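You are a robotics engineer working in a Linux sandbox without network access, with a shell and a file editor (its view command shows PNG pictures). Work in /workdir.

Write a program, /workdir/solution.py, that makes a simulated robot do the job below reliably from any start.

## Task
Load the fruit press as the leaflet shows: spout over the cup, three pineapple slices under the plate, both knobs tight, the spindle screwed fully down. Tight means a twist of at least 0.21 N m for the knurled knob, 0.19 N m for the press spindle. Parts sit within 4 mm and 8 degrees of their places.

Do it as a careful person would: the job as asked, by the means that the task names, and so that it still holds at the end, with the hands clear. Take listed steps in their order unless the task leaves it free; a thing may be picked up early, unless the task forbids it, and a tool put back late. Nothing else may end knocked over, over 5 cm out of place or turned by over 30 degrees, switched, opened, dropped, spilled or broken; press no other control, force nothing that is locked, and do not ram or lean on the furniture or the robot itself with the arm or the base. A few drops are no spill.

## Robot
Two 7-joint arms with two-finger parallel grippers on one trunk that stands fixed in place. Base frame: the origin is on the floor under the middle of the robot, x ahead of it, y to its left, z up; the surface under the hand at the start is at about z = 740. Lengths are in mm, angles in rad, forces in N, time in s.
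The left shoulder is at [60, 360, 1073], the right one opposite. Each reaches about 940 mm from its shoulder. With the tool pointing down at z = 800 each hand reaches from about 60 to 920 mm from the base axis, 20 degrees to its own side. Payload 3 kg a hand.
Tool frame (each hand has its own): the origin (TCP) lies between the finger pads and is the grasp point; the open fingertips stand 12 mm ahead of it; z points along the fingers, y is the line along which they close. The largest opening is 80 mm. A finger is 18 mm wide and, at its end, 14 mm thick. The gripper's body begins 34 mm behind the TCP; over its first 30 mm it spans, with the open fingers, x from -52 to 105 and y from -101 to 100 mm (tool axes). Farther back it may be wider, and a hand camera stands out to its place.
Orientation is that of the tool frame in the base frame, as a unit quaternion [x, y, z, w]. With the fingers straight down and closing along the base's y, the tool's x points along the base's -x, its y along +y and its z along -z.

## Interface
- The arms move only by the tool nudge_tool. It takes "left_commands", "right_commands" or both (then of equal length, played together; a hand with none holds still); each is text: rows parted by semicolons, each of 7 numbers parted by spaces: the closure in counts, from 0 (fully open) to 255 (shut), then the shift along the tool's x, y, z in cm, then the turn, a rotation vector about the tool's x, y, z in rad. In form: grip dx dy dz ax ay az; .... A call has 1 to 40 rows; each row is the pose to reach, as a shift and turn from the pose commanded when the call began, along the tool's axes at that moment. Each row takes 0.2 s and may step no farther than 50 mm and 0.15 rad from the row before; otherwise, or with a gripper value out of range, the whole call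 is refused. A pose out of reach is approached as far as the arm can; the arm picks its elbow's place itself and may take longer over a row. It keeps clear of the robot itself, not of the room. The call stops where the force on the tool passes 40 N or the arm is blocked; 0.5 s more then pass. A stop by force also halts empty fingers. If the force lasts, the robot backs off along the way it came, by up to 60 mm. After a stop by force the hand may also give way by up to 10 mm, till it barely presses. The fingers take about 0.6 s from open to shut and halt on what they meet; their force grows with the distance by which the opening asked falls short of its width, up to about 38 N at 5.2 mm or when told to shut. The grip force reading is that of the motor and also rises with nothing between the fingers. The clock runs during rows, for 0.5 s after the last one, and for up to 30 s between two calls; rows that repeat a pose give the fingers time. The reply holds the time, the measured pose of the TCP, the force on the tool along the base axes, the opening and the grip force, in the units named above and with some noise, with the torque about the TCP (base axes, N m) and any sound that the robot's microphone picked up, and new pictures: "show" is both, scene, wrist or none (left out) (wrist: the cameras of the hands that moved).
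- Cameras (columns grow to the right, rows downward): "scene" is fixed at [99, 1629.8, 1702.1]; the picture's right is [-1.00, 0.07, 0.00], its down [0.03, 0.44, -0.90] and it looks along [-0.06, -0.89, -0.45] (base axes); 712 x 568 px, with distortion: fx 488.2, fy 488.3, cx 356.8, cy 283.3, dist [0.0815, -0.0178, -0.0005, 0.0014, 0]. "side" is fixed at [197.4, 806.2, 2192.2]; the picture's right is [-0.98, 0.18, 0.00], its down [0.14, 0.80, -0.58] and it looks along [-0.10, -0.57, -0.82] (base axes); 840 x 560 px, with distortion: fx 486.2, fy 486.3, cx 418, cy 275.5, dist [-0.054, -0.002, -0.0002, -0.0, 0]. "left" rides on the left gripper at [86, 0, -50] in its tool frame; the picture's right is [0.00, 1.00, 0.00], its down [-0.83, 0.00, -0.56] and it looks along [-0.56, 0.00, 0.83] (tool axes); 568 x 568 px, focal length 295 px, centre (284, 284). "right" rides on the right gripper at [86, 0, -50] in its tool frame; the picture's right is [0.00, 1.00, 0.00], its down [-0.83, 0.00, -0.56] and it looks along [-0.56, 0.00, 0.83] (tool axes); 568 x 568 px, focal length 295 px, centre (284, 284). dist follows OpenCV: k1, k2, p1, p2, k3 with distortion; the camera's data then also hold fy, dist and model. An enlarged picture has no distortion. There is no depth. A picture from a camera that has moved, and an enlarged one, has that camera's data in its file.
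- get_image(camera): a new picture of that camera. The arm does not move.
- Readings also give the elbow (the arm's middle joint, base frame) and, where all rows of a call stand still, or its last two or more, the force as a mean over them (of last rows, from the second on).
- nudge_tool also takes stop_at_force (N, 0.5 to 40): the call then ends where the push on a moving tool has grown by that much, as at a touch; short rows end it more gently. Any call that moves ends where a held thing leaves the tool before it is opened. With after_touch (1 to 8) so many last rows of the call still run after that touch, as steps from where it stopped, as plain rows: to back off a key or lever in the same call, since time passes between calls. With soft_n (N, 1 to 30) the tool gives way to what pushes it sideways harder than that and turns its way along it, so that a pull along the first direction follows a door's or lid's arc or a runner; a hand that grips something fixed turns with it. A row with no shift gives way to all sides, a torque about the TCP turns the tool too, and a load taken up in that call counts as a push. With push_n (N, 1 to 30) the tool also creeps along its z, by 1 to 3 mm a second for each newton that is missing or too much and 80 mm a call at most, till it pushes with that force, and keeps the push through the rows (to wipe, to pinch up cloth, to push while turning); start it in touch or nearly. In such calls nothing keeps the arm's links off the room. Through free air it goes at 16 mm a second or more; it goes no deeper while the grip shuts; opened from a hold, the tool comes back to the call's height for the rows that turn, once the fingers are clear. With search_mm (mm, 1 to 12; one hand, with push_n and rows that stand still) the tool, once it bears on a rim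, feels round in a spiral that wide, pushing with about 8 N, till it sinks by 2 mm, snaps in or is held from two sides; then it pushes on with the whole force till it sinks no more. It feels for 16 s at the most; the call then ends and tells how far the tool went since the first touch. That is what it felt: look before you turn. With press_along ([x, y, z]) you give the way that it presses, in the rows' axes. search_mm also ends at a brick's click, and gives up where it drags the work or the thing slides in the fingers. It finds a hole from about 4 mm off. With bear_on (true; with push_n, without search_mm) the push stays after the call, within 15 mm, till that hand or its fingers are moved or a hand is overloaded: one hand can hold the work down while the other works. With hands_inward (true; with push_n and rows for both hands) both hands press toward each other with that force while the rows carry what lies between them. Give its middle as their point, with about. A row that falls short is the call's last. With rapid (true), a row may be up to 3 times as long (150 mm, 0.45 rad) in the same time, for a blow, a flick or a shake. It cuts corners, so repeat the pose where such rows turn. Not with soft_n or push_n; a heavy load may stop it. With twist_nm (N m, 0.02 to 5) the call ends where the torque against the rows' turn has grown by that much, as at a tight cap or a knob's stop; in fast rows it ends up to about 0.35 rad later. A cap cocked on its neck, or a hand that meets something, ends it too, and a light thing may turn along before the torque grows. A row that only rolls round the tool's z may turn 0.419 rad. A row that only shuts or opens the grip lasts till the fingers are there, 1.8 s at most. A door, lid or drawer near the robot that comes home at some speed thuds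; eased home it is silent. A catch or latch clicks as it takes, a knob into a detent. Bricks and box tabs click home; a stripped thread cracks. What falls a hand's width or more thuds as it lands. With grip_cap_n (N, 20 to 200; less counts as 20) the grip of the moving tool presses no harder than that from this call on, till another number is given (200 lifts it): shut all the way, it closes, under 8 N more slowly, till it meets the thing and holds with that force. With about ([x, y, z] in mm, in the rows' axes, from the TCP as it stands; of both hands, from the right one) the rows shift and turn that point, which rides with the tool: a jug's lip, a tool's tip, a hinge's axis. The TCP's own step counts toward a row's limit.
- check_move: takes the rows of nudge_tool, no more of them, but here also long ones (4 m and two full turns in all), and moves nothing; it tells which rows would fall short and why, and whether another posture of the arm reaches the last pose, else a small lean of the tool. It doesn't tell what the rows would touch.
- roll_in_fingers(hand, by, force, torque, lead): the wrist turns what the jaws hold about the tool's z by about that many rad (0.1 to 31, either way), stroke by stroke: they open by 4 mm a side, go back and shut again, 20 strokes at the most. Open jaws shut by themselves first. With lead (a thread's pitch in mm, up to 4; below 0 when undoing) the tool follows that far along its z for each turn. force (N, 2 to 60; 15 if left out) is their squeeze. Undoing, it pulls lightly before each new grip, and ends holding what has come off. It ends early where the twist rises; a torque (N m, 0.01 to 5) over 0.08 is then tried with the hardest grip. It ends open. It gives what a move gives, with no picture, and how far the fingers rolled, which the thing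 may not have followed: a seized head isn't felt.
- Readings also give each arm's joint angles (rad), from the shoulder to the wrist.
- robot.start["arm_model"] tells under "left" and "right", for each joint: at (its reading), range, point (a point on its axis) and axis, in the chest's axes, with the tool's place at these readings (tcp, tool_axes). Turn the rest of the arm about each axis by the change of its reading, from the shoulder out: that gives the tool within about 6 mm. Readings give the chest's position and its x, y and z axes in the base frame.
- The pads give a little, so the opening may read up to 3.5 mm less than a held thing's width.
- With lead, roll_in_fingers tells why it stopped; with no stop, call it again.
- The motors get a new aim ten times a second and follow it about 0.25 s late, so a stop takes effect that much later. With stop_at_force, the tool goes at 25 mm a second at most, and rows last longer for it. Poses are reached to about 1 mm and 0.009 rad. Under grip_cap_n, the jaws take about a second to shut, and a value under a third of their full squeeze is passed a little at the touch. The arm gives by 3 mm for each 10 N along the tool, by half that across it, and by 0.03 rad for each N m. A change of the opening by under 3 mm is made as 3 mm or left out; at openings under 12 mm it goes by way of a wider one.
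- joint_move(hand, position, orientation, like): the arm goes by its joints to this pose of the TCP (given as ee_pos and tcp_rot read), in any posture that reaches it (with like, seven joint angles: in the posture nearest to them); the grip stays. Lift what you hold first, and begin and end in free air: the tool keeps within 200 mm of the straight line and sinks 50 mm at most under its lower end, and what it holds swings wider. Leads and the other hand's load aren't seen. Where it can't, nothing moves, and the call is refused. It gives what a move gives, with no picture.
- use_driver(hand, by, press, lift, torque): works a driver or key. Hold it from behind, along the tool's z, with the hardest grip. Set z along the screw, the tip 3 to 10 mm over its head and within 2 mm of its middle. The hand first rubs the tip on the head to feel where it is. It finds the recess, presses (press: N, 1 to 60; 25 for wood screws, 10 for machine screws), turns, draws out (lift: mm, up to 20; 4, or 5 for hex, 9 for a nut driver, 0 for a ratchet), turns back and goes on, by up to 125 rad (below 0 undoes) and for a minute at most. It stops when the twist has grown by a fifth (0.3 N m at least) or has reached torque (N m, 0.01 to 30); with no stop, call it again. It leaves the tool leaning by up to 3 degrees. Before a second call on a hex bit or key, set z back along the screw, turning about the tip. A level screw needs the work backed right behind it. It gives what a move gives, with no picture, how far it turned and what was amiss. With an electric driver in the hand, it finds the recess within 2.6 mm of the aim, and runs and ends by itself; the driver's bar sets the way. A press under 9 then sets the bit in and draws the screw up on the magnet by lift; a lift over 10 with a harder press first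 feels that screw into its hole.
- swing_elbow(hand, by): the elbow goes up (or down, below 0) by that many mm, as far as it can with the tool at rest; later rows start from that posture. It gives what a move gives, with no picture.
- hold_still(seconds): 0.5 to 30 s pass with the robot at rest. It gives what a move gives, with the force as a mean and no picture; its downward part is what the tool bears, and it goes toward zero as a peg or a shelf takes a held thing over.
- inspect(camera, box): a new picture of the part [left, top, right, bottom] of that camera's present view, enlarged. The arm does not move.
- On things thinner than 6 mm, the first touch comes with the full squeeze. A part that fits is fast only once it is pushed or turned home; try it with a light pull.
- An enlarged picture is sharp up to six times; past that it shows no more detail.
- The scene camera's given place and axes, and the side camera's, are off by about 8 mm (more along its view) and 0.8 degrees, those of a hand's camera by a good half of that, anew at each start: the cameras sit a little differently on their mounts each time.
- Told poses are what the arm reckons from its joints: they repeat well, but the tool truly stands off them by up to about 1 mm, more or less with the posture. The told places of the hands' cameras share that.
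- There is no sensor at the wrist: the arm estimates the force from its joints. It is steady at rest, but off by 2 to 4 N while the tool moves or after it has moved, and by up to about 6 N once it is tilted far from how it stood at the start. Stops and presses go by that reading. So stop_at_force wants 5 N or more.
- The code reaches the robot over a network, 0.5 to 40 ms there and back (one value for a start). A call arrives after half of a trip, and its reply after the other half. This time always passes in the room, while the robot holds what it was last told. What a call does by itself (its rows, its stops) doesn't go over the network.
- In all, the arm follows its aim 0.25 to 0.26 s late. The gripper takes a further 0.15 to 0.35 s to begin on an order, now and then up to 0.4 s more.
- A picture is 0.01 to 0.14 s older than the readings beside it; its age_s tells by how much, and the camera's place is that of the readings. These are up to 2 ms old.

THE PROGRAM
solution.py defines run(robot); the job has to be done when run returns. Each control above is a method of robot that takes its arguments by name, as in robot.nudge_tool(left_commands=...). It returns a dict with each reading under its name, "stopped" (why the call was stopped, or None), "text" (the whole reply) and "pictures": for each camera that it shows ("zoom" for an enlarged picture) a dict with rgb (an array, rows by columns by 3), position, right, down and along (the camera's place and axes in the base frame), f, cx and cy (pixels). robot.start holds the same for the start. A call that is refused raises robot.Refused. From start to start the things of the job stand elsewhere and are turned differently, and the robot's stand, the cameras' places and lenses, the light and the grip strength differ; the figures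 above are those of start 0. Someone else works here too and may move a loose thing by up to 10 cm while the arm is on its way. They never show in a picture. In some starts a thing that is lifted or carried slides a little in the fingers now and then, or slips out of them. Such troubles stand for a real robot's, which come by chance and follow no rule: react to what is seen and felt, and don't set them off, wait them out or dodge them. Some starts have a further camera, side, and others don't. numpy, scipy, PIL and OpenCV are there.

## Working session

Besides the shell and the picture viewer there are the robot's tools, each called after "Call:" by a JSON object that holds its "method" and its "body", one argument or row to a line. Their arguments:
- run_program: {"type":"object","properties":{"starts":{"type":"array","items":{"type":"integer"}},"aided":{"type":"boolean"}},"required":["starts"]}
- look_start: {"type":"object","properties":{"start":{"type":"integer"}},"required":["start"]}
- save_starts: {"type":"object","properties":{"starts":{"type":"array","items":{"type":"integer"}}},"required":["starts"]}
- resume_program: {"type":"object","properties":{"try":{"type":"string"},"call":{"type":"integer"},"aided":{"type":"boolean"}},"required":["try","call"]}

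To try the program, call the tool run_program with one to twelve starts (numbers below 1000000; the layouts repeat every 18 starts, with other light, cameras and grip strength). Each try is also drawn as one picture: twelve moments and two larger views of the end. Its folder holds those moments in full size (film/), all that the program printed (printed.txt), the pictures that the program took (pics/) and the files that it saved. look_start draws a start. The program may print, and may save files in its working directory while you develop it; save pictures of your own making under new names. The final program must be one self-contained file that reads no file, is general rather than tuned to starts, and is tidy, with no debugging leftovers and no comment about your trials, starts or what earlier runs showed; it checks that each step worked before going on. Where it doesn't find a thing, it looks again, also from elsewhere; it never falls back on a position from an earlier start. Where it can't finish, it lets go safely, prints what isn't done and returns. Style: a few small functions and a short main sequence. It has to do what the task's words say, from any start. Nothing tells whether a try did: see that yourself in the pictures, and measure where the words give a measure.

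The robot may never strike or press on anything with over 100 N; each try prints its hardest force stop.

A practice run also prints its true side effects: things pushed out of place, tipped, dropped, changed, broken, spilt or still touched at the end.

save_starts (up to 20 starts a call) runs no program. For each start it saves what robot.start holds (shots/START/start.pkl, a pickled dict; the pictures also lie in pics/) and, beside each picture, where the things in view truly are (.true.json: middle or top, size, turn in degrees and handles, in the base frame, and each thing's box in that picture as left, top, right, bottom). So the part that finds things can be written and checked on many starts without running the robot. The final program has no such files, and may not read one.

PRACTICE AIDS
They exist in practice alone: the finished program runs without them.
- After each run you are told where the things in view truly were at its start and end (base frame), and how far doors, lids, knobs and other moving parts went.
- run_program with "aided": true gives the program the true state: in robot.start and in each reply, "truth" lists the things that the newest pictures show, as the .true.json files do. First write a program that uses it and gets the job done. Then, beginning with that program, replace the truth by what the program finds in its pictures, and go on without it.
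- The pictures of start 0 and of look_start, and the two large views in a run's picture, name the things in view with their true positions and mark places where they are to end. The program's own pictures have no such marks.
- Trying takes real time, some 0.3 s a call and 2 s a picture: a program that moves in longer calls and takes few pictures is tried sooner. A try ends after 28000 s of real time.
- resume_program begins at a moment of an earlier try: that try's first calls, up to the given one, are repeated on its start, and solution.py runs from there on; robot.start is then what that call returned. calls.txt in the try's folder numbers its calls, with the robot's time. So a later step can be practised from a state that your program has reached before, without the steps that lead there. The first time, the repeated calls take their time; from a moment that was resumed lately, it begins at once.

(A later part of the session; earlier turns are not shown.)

View /workdir/runs/008_start0/film.png

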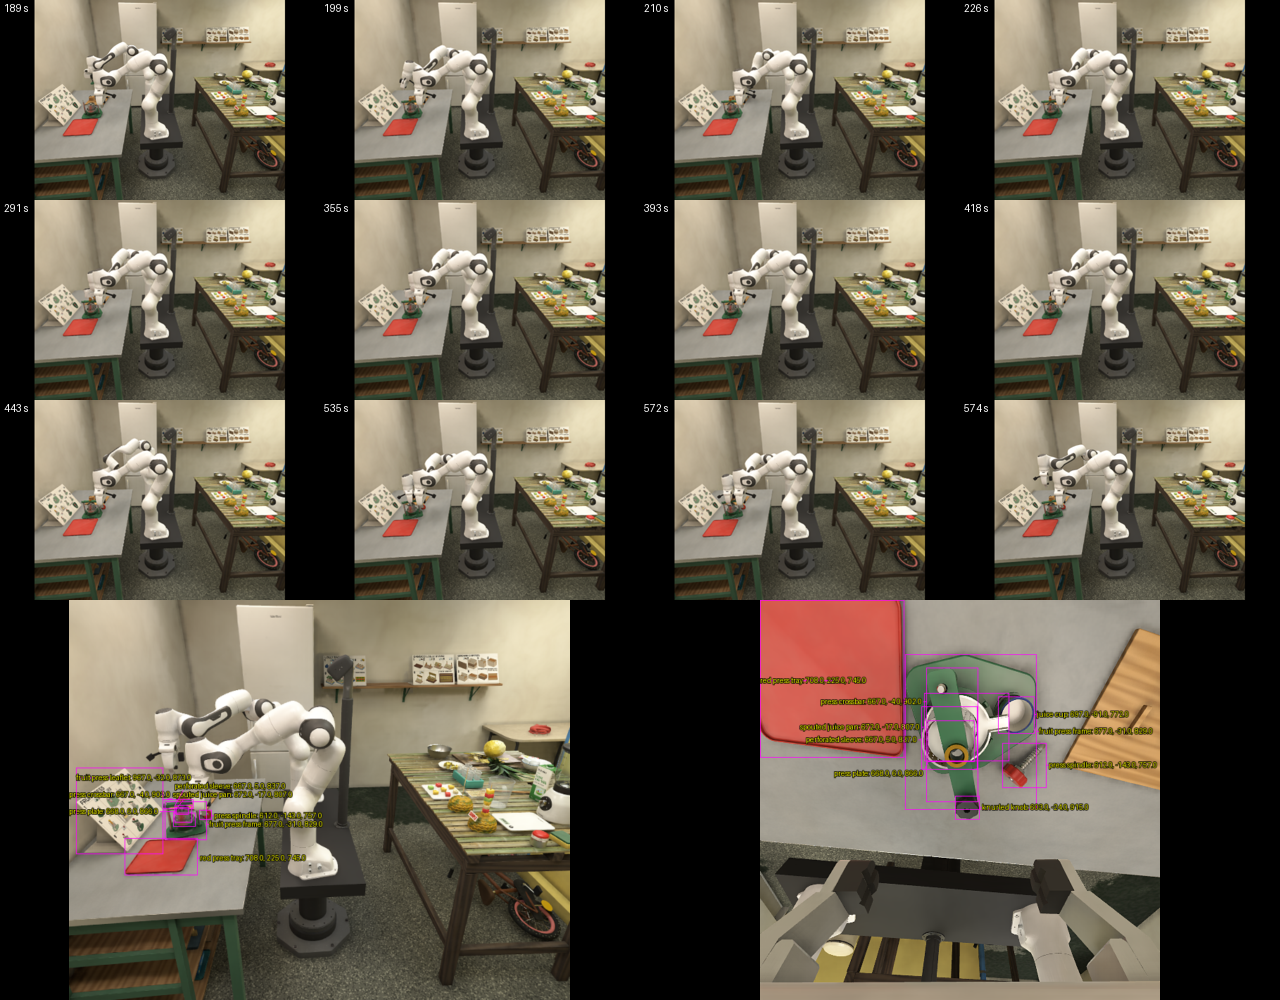

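```bash
cd /workdir && ls -la . dev runs && cat dev/base.py
```

```text
.:
total 44
drwxr-xr-x  7 agent agent 4096 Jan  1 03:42 .
drwxr-xr-x 22 root  root  4096 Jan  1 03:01 ..
drwxr-xr-x  2 agent agent 4096 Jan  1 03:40 dev
drwxr-xr-x  2 agent agent 4096 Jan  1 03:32 pics
drwxr-xr-x  8 agent agent 4096 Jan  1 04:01 runs
drwxr-xr-x 38 agent agent 4096 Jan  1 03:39 shots
-rw-r--r--  1 agent agent 4440 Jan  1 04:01 solution.py
drwxr-xr-x  3 agent agent 4096 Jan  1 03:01 start0
-rw-r--r--  1 agent agent  511 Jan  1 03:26 summ.py

dev:
total 48
drwxr-xr-x 2 agent agent 4096 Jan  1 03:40 .
drwxr-xr-x 7 agent agent 4096 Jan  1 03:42 ..
-rw-r--r-- 1 agent agent  293 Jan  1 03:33 X0.pkl
-rw-r--r-- 1 agent agent 2843 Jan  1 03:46 base.py
-rw-r--r-- 1 agent agent 2376 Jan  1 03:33 calib0.py
-rw-r--r-- 1 agent agent 1918 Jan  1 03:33 calib1.py
-rw-r--r-- 1 agent agent  927 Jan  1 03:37 m1.py
-rw-r--r-- 1 agent agent  274 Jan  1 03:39 m2.py
-rw-r--r-- 1 agent agent 2942 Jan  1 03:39 m3.py
-rw-r--r-- 1 agent agent  663 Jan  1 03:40 m4.py
-rw-r--r-- 1 agent agent 2384 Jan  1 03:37 meas.py
lrwxrwxrwx 1 agent agent    7 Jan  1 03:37 pics -> ../pics
lrwxrwxrwx 1 agent agent    7 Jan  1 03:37 runs -> ../runs
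-rw-r--r-- 1 agent agent  516 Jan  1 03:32 sheet.py
lrwxrwxrwx 1 agent agent    8 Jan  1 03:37 shots -> ../shots

runs:
total 32
drwxr-xr-x 8 agent agent 4096 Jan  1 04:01 .
drwxr-xr-x 7 agent agent 4096 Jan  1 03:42 ..
drwxr-xr-x 4 agent agent 4096 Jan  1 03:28 002_start0
drwxr-xr-x 4 agent agent 4096 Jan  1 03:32 003_start0
drwxr-xr-x 4 agent agent 4096 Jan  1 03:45 005_start0
drwxr-xr-x 4 agent agent 4096 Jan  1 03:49 006_start0
drwxr-xr-x 4 agent agent 4096 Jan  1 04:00 007_start0
drwxr-xr-x 4 agent agent 4096 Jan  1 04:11 008_start0
import numpy as np, cv2, pickle
from scipy.spatial.transform import Rotation as Rot
DOWN=np.array([[-1.,0,0],[0,1,0],[0,0,-1]])
def rz(a): return Rot.from_euler('z',a,degrees=True).as_matrix()
def ry(a): return Rot.from_euler('y',a,degrees=True).as_matrix()
def rx(a): return Rot.from_euler('x',a,degrees=True).as_matrix()
class Arm:
    def __init__(s,robot,side):
        s.robot=robot; s.side=side; s.grip=0; s.read(robot.start)
    def read(s,r):
        s.r=r; s.p=np.array(r[s.side+'_ee_pos'],float); s.R=Rot.from_quat(r[s.side+'_tcp_rot']).as_matrix()
        s.q=r[s.side+'_joint angles']; s.w=r[s.side+'_width']; s.F=np.array(r[s.side+'_contact_force'])
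        return r
    def move(s,p=None,R=None,grip=None,step=40,rstep=0.13,hold=0,**kw):
        p=s.p if p is None else np.array(p,float); R=s.R if R is None else R
        if grip is not None: s.grip=grip
        d=s.R.T@(p-s.p); w=Rot.from_matrix(s.R.T@R).as_rotvec()
        n=int(max(1,np.ceil(np.linalg.norm(d)/step),np.ceil(np.linalg.norm(w)/rstep)))
        rows=['%d %.3f %.3f %.3f %.4f %.4f %.4f'%(s.grip,*(d*t/10),*(w*t)) for t in [ (i+1)/n for i in range(n)]+[1]*hold]
        r=s.read(s.robot.nudge_tool(**{s.side+'_commands':';'.join(rows)},**kw))
        print(s.side,'to',p.round(1),'at',s.p,'F',s.F,'w',s.w,'stop',r['stopped'],'q',s.q)
        return r
MOUNT=np.array([86.,0,-50]); 
ALONG=np.array([-0.5622,0,0.827])
def lookpose(target,dist,yaw=0,tilt=0):
    "tool pose so camera looks at target from dist; tilt=0: tool down, 34: camera straight down"
    R=rz(yaw)@ry(tilt)@DOWN
    return np.array(target,float)-R@ALONG*dist-R@MOUNT,R
SH=[]
def snap(a,tag,box=None):
    r=a.robot.get_image(camera=a.side) if box is None else a.robot.inspect(camera=a.side,box=box)
    p=dict(list(r['pictures'].values())[0]); p.update(tag=tag,side=a.side,tcp=a.p,R=a.R,q=a.q,w=a.w,truth=r.get('truth'))
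    SH.append(p); return p
def save(): pickle.dump(SH,open('shots.pkl','wb'))
Z=np.array([0,0,1.])
def fine(a,p,R,n=3):
    for i in range(n):
        a.move(p,R,hold=1)
        if np.abs(a.p-p).max()<.45: break
def grip(a,w,**kw):
    a.grip=int(round(255*(1-w/80))); r=a.read(a.robot.nudge_tool(**{a.side+'_commands':'%d 0 0 0 0 0 0'%a.grip},**kw))
    print('grip',w,'->',a.w,r[a.side+'_finger_force'],a.F,r['stopped']); return r
def tr(a,*names):
    r=a.robot.get_image(camera=a.side); out=[]
    for t in r['truth']:
        if any(n in t['name'] for n in names): print('   TRUE',t['name'],t['centre'],t['yaw'],t['tilt'],t['foot_top_z'],{k:v for k,v in t.items() if k not in('name','centre','size','yaw','tilt','foot_top_z','box')}); out.append(t)
    return out
def said(r,a):
    print('  >>',r['stopped'],{k:v for k,v in r.items() if k not in('text','truth','pictures','stopped') and not k.startswith(('left_','right_','chest'))},a.p,a.F,r[a.side+'_torque'],a.w)
```

```bash
cd /workdir && cat solution.py | tail -80 && cat dev/calib0.py && cat dev/meas.py && cat summ.py && cat dev/sheet.py
```

```text
import numpy as np, cv2, pickle
from scipy.spatial.transform import Rotation as Rot
DOWN=np.array([[-1.,0,0],[0,1,0],[0,0,-1]])
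def rz(a): return Rot.from_euler('z',a,degrees=True).as_matrix()
def ry(a): return Rot.from_euler('y',a,degrees=True).as_matrix()
def rx(a): return Rot.from_euler('x',a,degrees=True).as_matrix()
class Arm:
    def __init__(s,robot,side):
        s.robot=robot; s.side=side; s.grip=0; s.read(robot.start)
    def read(s,r):
        s.r=r; s.p=np.array(r[s.side+'_ee_pos'],float); s.R=Rot.from_quat(r[s.side+'_tcp_rot']).as_matrix()
        s.q=r[s.side+'_joint angles']; s.w=r[s.side+'_width']; s.F=np.array(r[s.side+'_contact_force'])
        return r
    def move(s,p=None,R=None,grip=None,step=40,rstep=0.13,hold=0,**kw):
        p=s.p if p is None else np.array(p,float); R=s.R if R is None else R
        if grip is not None: s.grip=grip
        d=s.R.T@(p-s.p); w=Rot.from_matrix(s.R.T@R).as_rotvec()
        n=int(max(1,np.ceil(np.linalg.norm(d)/step),np.ceil(np.linalg.norm(w)/rstep)))
        rows=['%d %.3f %.3f %.3f %.4f %.4f %.4f'%(s.grip,*(d*t/10),*(w*t)) for t in [ (i+1)/n for i in range(n)]+[1]*hold]
        r=s.read(s.robot.nudge_tool(**{s.side+'_commands':';'.join(rows)},**kw))
        print(s.side,'to',p.round(1),'at',s.p,'F',s.F,'w',s.w,'stop',r['stopped'],'q',s.q)
        return r
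MOUNT=np.array([86.,0,-50]); 
ALONG=np.array([-0.5622,0,0.827])
def lookpose(target,dist,yaw=0,tilt=0):
    "tool pose so camera looks at target from dist; tilt=0: tool down, 34: camera straight down"
    R=rz(yaw)@ry(tilt)@DOWN
    return np.array(target,float)-R@ALONG*dist-R@MOUNT,R
SH=[]
def snap(a,tag,box=None):
    r=a.robot.get_image(camera=a.side) if box is None else a.robot.inspect(camera=a.side,box=box)
    p=dict(list(r['pictures'].values())[0]); p.update(tag=tag,side=a.side,tcp=a.p,R=a.R,q=a.q,w=a.w,truth=r.get('truth'))
    SH.append(p); return p
def save(): pickle.dump(SH,open('shots.pkl','wb'))
Z=np.array([0,0,1.])
def fine(a,p,R,n=3):
    for i in range(n):
        a.move(p,R,hold=1)
        if np.abs(a.p-p).max()<.45: break
def grip(a,w,**kw):
    a.grip=int(round(255*(1-w/80))); r=a.read(a.robot.nudge_tool(**{a.side+'_commands':'%d 0 0 0 0 0 0'%a.grip},**kw))
    print('grip',w,'->',a.w,r[a.side+'_finger_force'],a.F,r['stopped']); return r
def tr(a,*names):
    r=a.robot.get_image(camera=a.side); out=[]
    for t in r['truth']:
        if any(n in t['name'] for n in names): print('   TRUE',t['name'],t['centre'],t['yaw'],t['tilt'],t['foot_top_z'],{k:v for k,v in t.items() if k not in('name','centre','size','yaw','tilt','foot_top_z','box')}); out.append(t)
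    return out
def said(r,a):
    print('  >>',r['stopped'],{k:v for k,v in r.items() if k not in('text','truth','pictures','stopped') and not k.startswith(('left_','right_','chest'))},a.p,a.F,r[a.side+'_torque'],a.w)
def run(robot):
    A=Arm(robot,'right'); A.grip=110
    O=np.array([672.5,-6.2,740])
    for t in (0.45,0.6):
        r=A.read(robot.roll_in_fingers(hand='right',by=1,lead=1.25,torque=t)); said(r,A); tr(A,'knob')
    A.move([604,-8,1000]); A.move([629,-242,1000],rz(-60)@DOWN); grip(A,70); t=tr(A,'spindle')[0]
    y,tl=np.radians([t['yaw'],t['tilt']]); ax=np.array([-np.cos(y)*np.sin(tl),-np.sin(y)*np.sin(tl),np.cos(tl)])
    h=np.array(t['centre'])+35.5*ax; R=rz(t['yaw']-180)@DOWN
    fine(A,h+50*Z,R); A.move(h+3*Z,R,stop_at_force=8); grip(A,0); g=A.p.copy(); A.move([*h[:2],1050],R); snap(A,'held'); t2=tr(A,'spindle')[0]
    tip=R.T@(h-80.5*ax-g); axt=R.T@ax; print(tip,axt)
    R=rz(50)@ry(-t['tilt'])@DOWN; print(R@axt)
    p=O+172*Z-R@tip
    A.move([600,-150,1080],R); A.move(p+40*Z,R); fine(A,p+8*Z,R); snap(A,'over'); tr(A,'spindle')
    r=A.move(p-30*Z,R,stop_at_force=6,step=4); said(r,A); print('dz',A.p[2]-p[2]); tr(A,'spindle'); snap(A,'in')
    grip(A,75); tr(A,'spindle'); A.move(A.p-60*R[:,2]+20*Z); snap(A,'left'); tr(A,'spindle')
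    A.move([*O[:2]-30,1080],DOWN); t=tr(A,'spindle')[0]; top=t['foot_top_z'][1]
    fine(A,np.array([*O[:2],top+30]),DOWN); snap(A,'top'); A.move([*O[:2],top-8],DOWN,stop_at_force=8)
    for i in range(5):
        r=A.read(robot.roll_in_fingers(hand='right',by=12,lead=4,torque=0.3)); said(r,A); tr(A,'spindle','plate')
        if r['stopped']: break
    for t in (0.3,0.45,0.6):
        r=A.read(robot.roll_in_fingers(hand='right',by=3,lead=4,torque=t)); said(r,A); tr(A,'spindle','plate')
    A.move([*O[:2],1080]); snap(A,'end')
    save()
import pickle,sys,numpy as np,cv2,itertools,time
from scipy.spatial.transform import Rotation as Rot
from scipy.optimize import least_squares
def told(p):
    R=np.array([p['right'],p['down'],p['along']]).T
    return np.array(p['position'],float),Rot.from_matrix(R).as_matrix()
def fix(p,x):
    c,R=told(p); return c+R@x[:3],R@Rot.from_rotvec(x[3:]).as_matrix()
def feats(p):
    g=cv2.cvtColor(p['rgb'],cv2.COLOR_RGB2GRAY)
    k,d=cv2.SIFT_create(contrastThreshold=0.015,enable_precise_upscale=True).detectAndCompute(g,None)
    return np.array([a.pt for a in k]),d
def rays(p,uv,off):
    return np.c_[(uv[:,0]+off-p['cx'])/p['f'],(uv[:,1]+off-p['cy'])/p['f'],np.ones(len(uv))]
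def calibrate(P,off=0.5):
    F=[feats(p) for p in P]; M=[]
    for i,j in itertools.combinations(range(len(P)),2):
        m=[a for a,b in cv2.BFMatcher().knnMatch(F[i][1],F[j][1],k=2) if a.distance<0.7*b.distance]
        a=F[i][0][[x.queryIdx for x in m]]; b=F[j][0][[x.trainIdx for x in m]]
        k=np.linalg.norm(a-b,axis=1)>5
        M.append((i,j,rays(P[i],a[k],off),rays(P[j],b[k],off)))
    def res(x,split=False):
        C=[fix(p,x) for p in P]; out=[]
        for i,j,a,b in M:
            t=C[j][0]-C[i][0]; t/=np.linalg.norm(t); A=a@C[i][1].T; B=b@C[j][1].T
            na=np.cross(t,A); nb=np.cross(t,B)
            out.append(P[0]['f']*(na*B).sum(1)/np.sqrt(((na@C[j][1])[:,:2]**2).sum(1)+((nb@C[i][1])[:,:2]**2).sum(1)))
        return out if split else np.concatenate(out)
    x=np.zeros(6)
    for s in (3,1,.4):
        o=least_squares(res,x,loss='cauchy',f_scale=s,x_scale=[1,1,1,.003,.003,.003]); x=o.x
    r=res(x,True)
    print([(i,j,int((abs(e)<1).sum())) for (i,j,_,_),e in zip(M,r)])
    r=np.concatenate(r); print('inl',(abs(r)<1).sum(),len(r),'med',np.median(abs(r[abs(r)<1])), 'x',x[:3].round(2),np.degrees(x[3:]).round(3), 'sd',(np.sqrt(np.diag(np.linalg.inv(o.jac.T@o.jac)))*.3*[1,1,1,57,57,57]).round(3))
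    return x
if __name__=='__main__':
    S=pickle.load(open('runs/003_start0/shots.pkl','rb'))
    X={}
    for side in('right','left'):
        P=[s for s in S if s['side']==side and s['tag']=='cal']
        t=time.time(); calibrate(P,0); X[side]=calibrate(P); print(time.time()-t)
        calibrate(P[:4]); calibrate(P[3:])
    calibrate([s for s in S if s['side']=='right' and s['tag'] in('cal','frame')])
    pickle.dump(X,open('dev/X0.pkl','wb'))
import sys;sys.path.insert(0,'dev')
from calib0 import *
from sheet import sheet
S=pickle.load(open('runs/003_start0/shots.pkl','rb'))
X={'right':np.r_[2.73,2.54,0,np.radians([-.433,-.043,.234])],'left':np.r_[1.35,-3.35,3.0,np.radians([.323,-.596,.654])]}
class V:
    def __init__(s,p):
        s.c,s.R=fix(p,X[p['side']]); s.f=p['f']; s.o=np.array([p['cx'],p['cy']])-.5; s.rgb=p['rgb']; s.im=cv2.GaussianBlur(p['rgb'].astype(np.float32),(0,0),.8)
    def px(s,P):
        q=(P-s.c)@s.R; return q[...,:2]/q[...,2:]*s.f+s.o
    def ray(s,uv): 
        d=s.R@np.r_[(np.array(uv)-s.o)/s.f,1]; return d/np.linalg.norm(d)
    def on(s,uv,z):
        d=s.ray(uv); return s.c+d*(z-s.c[2])/d[2]
def tri(obs):
    A=0;b=0
    for v,uv in obs:
        d=v.ray(uv); M=np.eye(3)-np.outer(d,d); A=A+M;b=b+M@v.c
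    P=np.linalg.solve(A,b); return P.round(2),[np.linalg.norm(v.px(P)-uv).round(1) for v,uv in obs]
def circ(c,r,ax=(0,0,1),n=72):
    ax=np.array(ax,float);ax/=np.linalg.norm(ax); u=np.cross(ax,[0.1,1,0]);u/=np.linalg.norm(u);w=np.cross(ax,u)
    t=np.arange(n)*2*np.pi/n; return np.array(c)+r*(np.cos(t)[:,None]*u+np.sin(t)[:,None]*w)
def fit(model,x,vs,ranges=(8,5,3,2,2)):
    x=np.array(x,float)
    for rg in ranges:
        obs=[]
        for v in vs:
            U=[v.px(c) for c in model(x)]; T=np.vstack([np.roll(u,-1,0)-np.roll(u,1,0) for u in U]); U=np.vstack(U)
            N=T[:,::-1]*[1,-1]/np.linalg.norm(T,axis=1,keepdims=True)
            s=np.arange(-rg-.5,rg+.51,.25); Q=(U[:,None]+N[:,None]*s[None,:,None]).astype(np.float32)
            pr=cv2.remap(v.im,Q[...,0],Q[...,1],cv2.INTER_LINEAR,borderMode=cv2.BORDER_REPLICATE)
            g=np.linalg.norm(pr[:,4:]-pr[:,:-4],axis=2); k=g.argmax(1); w=np.minimum(g.max(1)/12,1)*(k>0)*(k<g.shape[1]-1)
            obs.append((v,U+N*s[2:-2][k][:,None],N,w))
        f=lambda x:np.concatenate([((v.px(np.vstack(model(x)))-E)*N).sum(1)*w for v,E,N,w in obs])
        x=least_squares(f,x,loss='cauchy',f_scale=rg/4).x
    return x
def show(vs,curves,out,cols=3,size=568):
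    ims=[]
    for v in vs:
        im=v.rgb.copy()
        for c in curves:
            for p in v.px(c): cv2.circle(im,tuple((p*16).round().astype(int)),12,(255,0,255),-1,cv2.LINE_AA,4)
        ims.append(im)
    sheet(ims,out,cols,size,rot=True)
def views(tag): return [V(s) for s in S if s['tag']==tag]
def flip(u,v,k=1): return (567-u*k,567-v*k)
import json,glob,pickle,sys
for s in map(int,sys.argv[1:]):
    st=pickle.load(open(f'shots/{s}/start.pkl','rb'))
    print('==',s,list(st['pictures']),st['left_ee_pos'],st['right_ee_pos'],st['chest position'],st['chest axes'][0])
    T=json.load(open(f'shots/{s}/pics/000_scene.true.json'))['things']
    for t in T:
        print('  %-20s'%t['name'],t['centre'],t['size'],t['yaw'],t['tilt'],t['foot_top_z'],{k:v for k,v in t.items() if k not in('name','centre','size','yaw','tilt','foot_top_z','box')} or '')
import pickle,sys,numpy as np,cv2
def sheet(ims,out,cols=3,size=568,rot=False):
    rows=(len(ims)+cols-1)//cols
    W=np.zeros((rows*size,cols*size,3),np.uint8)
    for i,im in enumerate(ims):
        if rot: im=im[::-1,::-1]
        h,w=im.shape[:2]; k=size/max(h,w); im=cv2.resize(np.ascontiguousarray(im),(int(w*k),int(h*k)),interpolation=cv2.INTER_AREA if k<1 else cv2.INTER_CUBIC)
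        W[(i//cols)*size:(i//cols)*size+im.shape[0],(i%cols)*size:(i%cols)*size+im.shape[1]]=im
    cv2.imwrite(out,W[...,::-1])
```

View /workdir/start0/pics/000_scene.png

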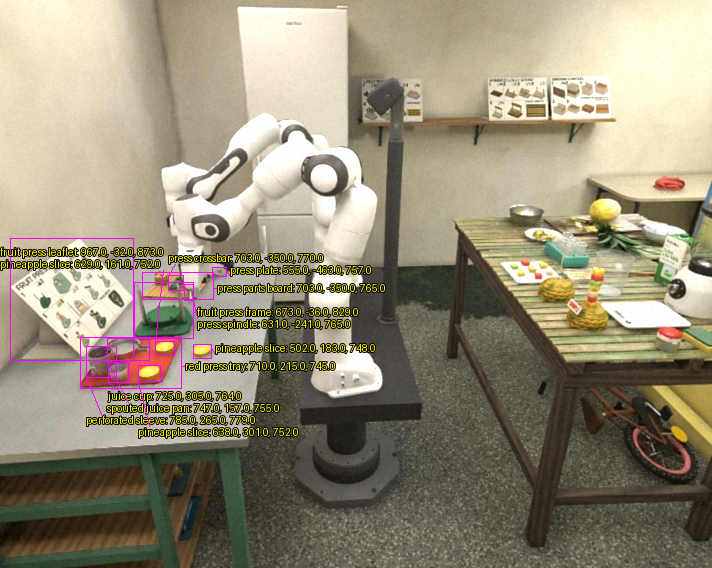

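```bash
cd /workdir && python3 summ.py 0 1 2 14 && ls runs/008_start0 runs/008_start0/* | head -60 && tail -30 runs/008_start0/calls.txt | cut -c1-220 && cat runs/008_start0/printed.txt | cut -c1-250 | head -40
```

```text
== 0 ['scene', 'right', 'left', 'side'] [464.9, 221.1, 1016.3] [621.8, -244.2, 1005.7] [0.0, -0.1, 1073.0] [1.0, 0.0004, 0.0]
  fruit press frame    [673.0, -36.0, 829.0] [190.0, 210.0, 178.0] 1.0 0 [740.0, 918.0] 
  juice cup            [725.0, 305.0, 764.0] [52.0, 52.0, 40.0] -90.0 0 [744.0, 784.0] 
  spouted juice pan    [747.0, 157.0, 755.0] [100.0, 129.0, 22.0] -90.0 0 [744.0, 766.0] 
  perforated sleeve    [785.0, 265.0, 779.0] [70.0, 70.0, 70.0] -90.0 0 [744.0, 814.0] 
  pineapple slice      [638.0, 301.0, 752.0] [58.0, 58.0, 17.0] -90.0 0 [744.0, 761.0] 
  pineapple slice      [502.0, 183.0, 748.0] [58.0, 58.0, 17.0] -27.0 0 [740.0, 757.0] 
  pineapple slice      [629.0, 161.0, 752.0] [58.0, 58.0, 17.0] -163.0 0 [744.0, 761.0] 
  press plate          [555.0, -463.0, 757.0] [62.0, 62.0, 23.0] 93.0 11 [739.0, 775.0] 
  press crossbar       [703.0, -350.0, 770.0] [168.0, 28.0, 20.0] -97.0 0 [760.0, 780.0] 
  knurled knob         [815.0, -441.0, 754.0] [30.0, 30.0, 18.0] -20.0 53 [734.0, 773.0] 
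  knurled knob         [597.0, -399.0, 759.0] [30.0, 30.0, 18.0] 88.0 0 [750.0, 768.0] 
  press spindle        [631.0, -241.0, 765.0] [54.0, 54.0, 90.0] 100.0 69 [724.0, 807.0] 
  press parts board    [703.0, -350.0, 765.0] [240.0, 220.0, 50.0] -97.0 0 [740.0, 790.0] 
  red press tray       [710.0, 215.0, 745.0] [260.0, 240.0, 10.0] -90.0 0 [740.0, 750.0] 
  fruit press leaflet  [967.0, -32.0, 873.0] [420.0, 193.0, 265.0] -93.0 0 [740.0, 1005.0] 
== 1 ['scene', 'right', 'left', 'side'] [538.7, 136.9, 1033.2] [516.7, -312.5, 1053.2] [-0.0, 0.1, 1073.1] [1.0, 0.0004, 0.0]
  fruit press frame    [648.0, -180.0, 829.0] [190.0, 210.0, 178.0] -90.0 0 [740.0, 918.0] 
  juice cup            [675.0, 155.0, 764.0] [52.0, 52.0, 40.0] -90.0 0 [744.0, 784.0] 
  spouted juice pan    [697.0, 7.0, 755.0] [100.0, 129.0, 22.0] -90.0 0 [744.0, 766.0] 
  perforated sleeve    [735.0, 115.0, 779.0] [70.0, 70.0, 70.0] -90.0 0 [744.0, 814.0] 
  pineapple slice      [526.0, 223.0, 748.0] [58.0, 58.0, 17.0] -50.0 0 [740.0, 757.0] 
  pineapple slice      [412.0, 38.0, 748.0] [58.0, 58.0, 17.0] 127.0 0 [740.0, 757.0] 
  pineapple slice      [588.0, -21.0, 752.0] [58.0, 58.0, 17.0] 10.0 0 [744.0, 761.0] 
  press plate          [571.0, -614.0, 751.0] [62.0, 62.0, 23.0] -47.0 0 [740.0, 763.0] 
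  press crossbar       [659.0, -458.0, 770.0] [168.0, 28.0, 20.0] -93.0 0 [760.0, 780.0] 
  knurled knob         [563.0, -362.0, 759.0] [30.0, 30.0, 18.0] -146.0 0 [750.0, 768.0] 
  knurled knob         [503.0, -511.0, 749.0] [30.0, 30.0, 18.0] 116.0 0 [740.0, 758.0] 
  press spindle        [760.0, -358.0, 764.0] [54.0, 54.0, 90.0] 45.0 67 [718.0, 810.0] 
  red press tray       [660.0, 65.0, 745.0] [260.0, 240.0, 10.0] -90.0 0 [740.0, 750.0] 
  press parts board    [659.0, -458.0, 765.0] [240.0, 220.0, 50.0] -93.0 0 [740.0, 790.0] 
== 2 ['scene', 'right', 'left', 'side'] [603.5, 138.3, 1040.4] [537.1, -271.0, 1070.7] [0.1, 0.0, 1072.9] [1.0, 0.0004, 0.0]
  fruit press frame    [642.0, -113.0, 829.0] [190.0, 210.0, 178.0] -92.0 0 [740.0, 918.0] 
  juice cup            [736.0, 322.0, 760.0] [52.0, 52.0, 40.0] 62.0 0 [740.0, 780.0] 
  spouted juice pan    [698.0, 93.0, 755.0] [100.0, 129.0, 22.0] -92.0 0 [744.0, 766.0] 
  perforated sleeve    [739.0, 200.0, 779.0] [70.0, 70.0, 70.0] -92.0 0 [744.0, 814.0] 
  pineapple slice      [593.0, 241.0, 752.0] [58.0, 58.0, 17.0] -92.0 0 [744.0, 761.0] 
  pineapple slice      [518.0, 276.0, 748.0] [58.0, 58.0, 17.0] -103.0 0 [740.0, 757.0] 
  pineapple slice      [587.0, 69.0, 752.0] [58.0, 58.0, 17.0] 8.0 0 [744.0, 761.0] 
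  press plate          [510.0, -442.0, 751.0] [62.0, 62.0, 23.0] 168.0 0 [740.0, 763.0] 
  press crossbar       [652.0, -366.0, 770.0] [168.0, 28.0, 20.0] -82.0 0 [760.0, 780.0] 
  knurled knob         [738.0, -493.0, 754.0] [30.0, 30.0, 18.0] 17.0 90 [734.0, 774.0] 
  knurled knob         [591.0, -396.0, 759.0] [30.0, 30.0, 18.0] -16.0 0 [750.0, 768.0] 
  press spindle        [746.0, -390.0, 762.0] [54.0, 54.0, 90.0] 111.0 80 [718.0, 806.0] 
  red press tray       [662.0, 152.0, 745.0] [260.0, 240.0, 10.0] -92.0 0 [740.0, 750.0] 
  press parts board    [652.0, -366.0, 765.0] [240.0, 220.0, 50.0] -82.0 0 [740.0, 790.0] 
  fruit press leaflet  [919.0, -65.0, 873.0] [420.0, 193.0, 265.0] -92.0 0 [740.0, 1005.0] 
== 14 ['scene', 'right', 'left', 'side'] [636.3, 267.0, 1033.4] [526.4, -198.8, 1072.3] [-0.1, 0.1, 1073.1] [1.0, 0.0, 0.0]
  fruit press frame    [674.0, -93.0, 829.0] [190.0, 210.0, 178.0] -97.0 0 [740.0, 918.0] 
  juice cup            [698.0, 265.0, 764.0] [52.0, 52.0, 40.0] -91.0 0 [744.0, 784.0] 
  spouted juice pan    [717.0, 117.0, 755.0] [100.0, 129.0, 22.0] -91.0 0 [744.0, 766.0] 
  perforated sleeve    [757.0, 224.0, 779.0] [70.0, 70.0, 70.0] -91.0 0 [744.0, 814.0] 
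  pineapple slice      [596.0, 274.0, 752.0] [58.0, 58.0, 17.0] 137.0 0 [744.0, 761.0] 
  pineapple slice      [414.0, 131.0, 748.0] [58.0, 58.0, 17.0] 151.0 0 [740.0, 757.0] 
  pineapple slice      [607.0, 91.0, 752.0] [58.0, 58.0, 17.0] 9.0 0 [744.0, 761.0] 
  press plate          [507.0, -454.0, 751.0] [62.0, 62.0, 23.0] 169.0 0 [740.0, 763.0] 
  press crossbar       [656.0, -354.0, 770.0] [168.0, 28.0, 20.0] -91.0 0 [760.0, 780.0] 
  knurled knob         [717.0, -274.0, 759.0] [30.0, 30.0, 18.0] -94.0 0 [750.0, 768.0] 
  knurled knob         [629.0, -522.0, 749.0] [30.0, 30.0, 18.0] 72.0 180 [740.0, 758.0] 
  press spindle        [602.0, -258.0, 766.0] [54.0, 54.0, 90.0] 50.0 70 [722.0, 810.0] 
  red press tray       [681.0, 176.0, 745.0] [260.0, 240.0, 10.0] -91.0 0 [740.0, 750.0] 
  press parts board    [656.0, -354.0, 765.0] [240.0, 220.0, 50.0] -91.0 0 [740.0, 790.0] 
  fruit press leaflet  [905.0, -210.0, 873.0] [420.0, 193.0, 265.0] -90.0 0 [740.0, 1005.0] 
runs/008_start0/calls.txt
runs/008_start0/film.png
runs/008_start0/printed.txt
runs/008_start0/shots.pkl
runs/008_start0/solution.py

runs/008_start0:
calls.txt
film
film.png
pics
printed.txt
shots.pkl
solution.py

runs/008_start0/film:
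00_189s.png
01_199s.png
02_210s.png
03_226s.png
04_291s.png
05_355s.png
06_393s.png
07_418s.png
08_443s.png
09_535s.png
10_572s.png
11_574s.png

runs/008_start0/pics:
239_zoom.json
239_zoom.png
242_right.json
242_right.png
244_right.json
244_right.png
248_right.json
248_right.png
255_right.json
255_right.png
256_right.json
256_right.png
263_right.json
263_right.png
264_right.json
264_right.png
266_right.json
266_right.png
267_right.json
267_right.png
269_right.json
269_right.png
271_right.json
271_right.png
272_right.json
272_right.png
274_right.json
274_right.png
278_right.json
278_right.png
222 444.8 s nudge_tool
223 445.7 s nudge_tool
224 446.6 s nudge_tool
225 446.6 s get_image
226 446.6 s get_image
227 449.1 s nudge_tool
228 449.1 s get_image
229 449.2 s get_image
230 450.5 s nudge_tool
231 450.5 s get_image
232 451.4 s nudge_tool
233 451.4 s get_image
234 451.4 s get_image
235 454.4 s nudge_tool
236 454.4 s get_image
237 456.4 s nudge_tool
238 457.3 s nudge_tool
239 458.2 s nudge_tool
240 458.2 s get_image
241 459.1 s nudge_tool
242 534.6 s roll_in_fingers
243 534.6 s get_image
244 546.4 s roll_in_fingers
245 546.4 s get_image
246 559.0 s roll_in_fingers
247 559.0 s get_image
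248 572.2 s roll_in_fingers
249 572.2 s get_image
250 573.8 s nudge_tool
251 573.8 s get_image
  >> the twist at the wrist rose to the torque asked for {'time': 417.6, 'fingers rolled': 0.017, 'strokes': 2} [604.2  -8.1 922.5] [-2.2 -1.   0.8] [0.04, -0.26, -0.12] 43.2
   TRUE knurled knob [815.0, -441.0, 754.0] -20.0 52 [734.0, 773.0] {}
   TRUE knurled knob [604.0, -8.0, 915.0] 72.0 0 [906.0, 924.0] {}
  >> None {'time': 425.6, 'fingers rolled': 0.995, 'strokes': 1} [604.2  -7.8 922.5] [-3.4  0.  -1.4] [-0.13, -0.42, -0.11] 43.7
   TRUE knurled knob [815.0, -441.0, 754.0] -20.0 52 [734.0, 773.0] {}
   TRUE knurled knob [604.0, -8.0, 915.0] 72.0 0 [906.0, 924.0] {}
right to [ 604.   -8. 1000.] at [ 604.1   -7.9 1000.4] F [-1.8 -1.3 -0.3] w 46.6 stop None q [0.604, 0.367, -0.033, 1.756, 0.019, 1.023, 1.538]
right to [ 629. -242. 1000.] at [ 629.7 -241.8  999.9] F [-2.2 -0.2 -2.9] w 46.6 stop None q [0.365, 0.18, -0.168, 2.03, 0.045, 0.941, 1.215]
grip 70 -> 69.6 0.1 [-2.8 -0.7 -2.8] None
   TRUE press spindle [629.0, -242.0, 765.0] 120.0 69 [720.0, 810.0] {}
right to [ 645.6 -270.7  827.7] at [ 646.3 -270.7  827.4] F [-0.9 -0.8 -1.8] w 69.6 stop None q [0.295, 0.51, -0.141, 2.056, 0.131, 0.579, 1.114]
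right to [ 645.6 -270.7  827.7] at [ 645.1 -270.6  828.5] F [-1.8 -0.1 -2.1] w 69.6 stop None q [0.298, 0.506, -0.145, 2.058, 0.122, 0.588, 1.112]
right to [ 645.6 -270.7  827.7] at [ 646.3 -270.9  827.5] F [-2.4 -0.8 -2.1] w 69.6 stop None q [0.297, 0.51, -0.145, 2.053, 0.124, 0.588, 1.112]
right to [ 645.6 -270.7  780.7] at [ 645.5 -270.5  800.6] F [-0.7 -0.1 -1.4] w 69.6 stop stopped in row 2 (right hand): the force on the tool changed by as much as was asked; the commanded pose now lies on the row's line, as far along as the tool got
grip 0 -> 0.0 29.7 [-1.1 -0.1 -2. ] None
right to [ 645.6 -270.7 1050. ] at [ 646.  -271.7 1050. ] F [-1.4 -0.5 -3.3] w 0.0 stop None q [0.33, 0.154, -0.188, 1.93, 0.03, 1.059, 1.18]
   TRUE press spindle [612.0, -143.0, 757.0] -30.0 72 [717.0, 798.0] {}
[75.1928432  -0.47243186 51.82655773] [-9.33580426e-01 -4.01568637e-16 -3.58367950e-01]
[ 3.03092271e-16 -2.80663475e-16  1.00000000e+00]
right to [ 600. -150. 1080.] at [ 599.5 -150.4 1081. ] F [-3.8 -1.7 -0.8] w 0.0 stop None q [0.862, -0.113, -0.545, 2.365, 1.988, 0.546, -2.327]
right to [ 658.4  -22.3 1040.8] at [ 657.9  -22.1 1039.9] F [-4.3 -0.1 -1.7] w 0.0 stop None q [0.913, 0.278, -0.44, 2.021, 2.258, 0.525, -2.356]
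right to [ 658.4  -22.3 1008.8] at [ 659.2  -22.4 1009.8] F [-2.6  1.4 -1.2] w 0.0 stop None q [0.902, 0.332, -0.44, 2.028, 2.323, 0.578, -2.417]
right to [ 658.4  -22.3 1008.8] at [ 658.   -21.8 1008.7] F [-2.7  1.5 -1. ] w 0.0 stop None q [0.902, 0.332, -0.438, 2.03, 2.327, 0.579, -2.421]
right to [ 658.4  -22.3 1008.8] at [ 658.2  -23.1 1008.8] F [-2.5  0.8 -1.4] w 0.0 stop None q [0.902, 0.33, -0.44, 2.032, 2.325, 0.579, -2.421]
   TRUE press spindle [612.0, -143.0, 757.0] -30.0 72 [717.0, 798.0] {}
right to [658.4 -22.3 970.8] at [658.4 -21.9 970.3] F [-4.9 -0.6 -0.9] w 0.0 stop None q [0.89, 0.403, -0.435, 2.033, 2.398, 0.642, -2.484]
  >> None {'time': 449.1, "right joints allow a turn about the tool's z of": [5.76, -2.094]} [658.4 -21.9 970.3] [-4.9 -0.6 -0.9] [-0.13, 0.12, -0.19] 0.0
dz -30.471543849934392
   TRUE press spindle [612.0, -143.0, 757.0] -30.0 72 [717.0, 798.0] {}
grip 75 -> 75.1 0.0 [-4.5 -0.4 -1.1] None
   TRUE press spindle [612.0, -143.0, 757.0] -30.0 72 [717.0, 798.0] {}
right to [ 622.3  -64.8 1011.9] at [ 622.8  -64.  1012. ] F [-3.5  0.8 -3.2] w 75.1 stop None q [0.89, 0.185, -0.457, 2.208, 2.314, 0.604, -2.494]
   TRUE press spindle [612.0, -143.0, 757.0] -30.0 72 [717.0, 798.0] {}
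right to [ 642.5  -36.2 1080. ] at [ 642.9  -37.3 1080.4] F [-1.2 -0.5 -1.5] w 75.1 stop None q [1.155, 0.49, -0.817, 1.532, 0.367, 1.285, 0.293]
   TRUE press spindle [612.0, -143.0, 757.0] -30.0 72 [717.0, 798.0] {}
right to [672.5  -6.2 828. ] at [666.5 -12.6 882.1] F [-5.2 -1.1  2.3] w 75.1 stop stopped in row 7 (right hand): the force on the tool passed its limit at 66 N (the readings are from after the stop); the commanded pose is now the measured one q [1.0
right to [672.5  -6.2 828. ] at [670.8  -1.3 878.5] F [-2.8  0.3 -1.6] w 75.4 stop stopped in row 3 (right hand): the force on the tool passed its limit at 53 N (the readings are from after the stop); the commanded pose is now the measured one q [1.0
right to [672.5  -6.2 828. ] at [673.4  -1.1 878.1] F [0.1 0.  5.3] w 75.1 stop stopped in row 2 (right hand): the force on the tool passed its limit at 66 N (the readings are from after the stop); the commanded pose is now the measured one q [1.038,
right to [672.5  -6.2 790. ] at [673.2  -1.  878.2] F [-0.3 -1.   0. ] w 75.4 stop stopped in row 1 (right hand): the force on the tool changed by as much as was asked; the commanded pose now lies on the row's line, as far along as the tool got q [1.
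  >> the grip shut on nothing {'time': 534.6, 'stops so far': '3, the hardest at 66 N', 'fingers rolled': 3.194, 'strokes': 5} [671.9  -2.2 894.1] [-4.7  0.5  0.1] [-0.25, -0.42, -0.22] 28.3
```

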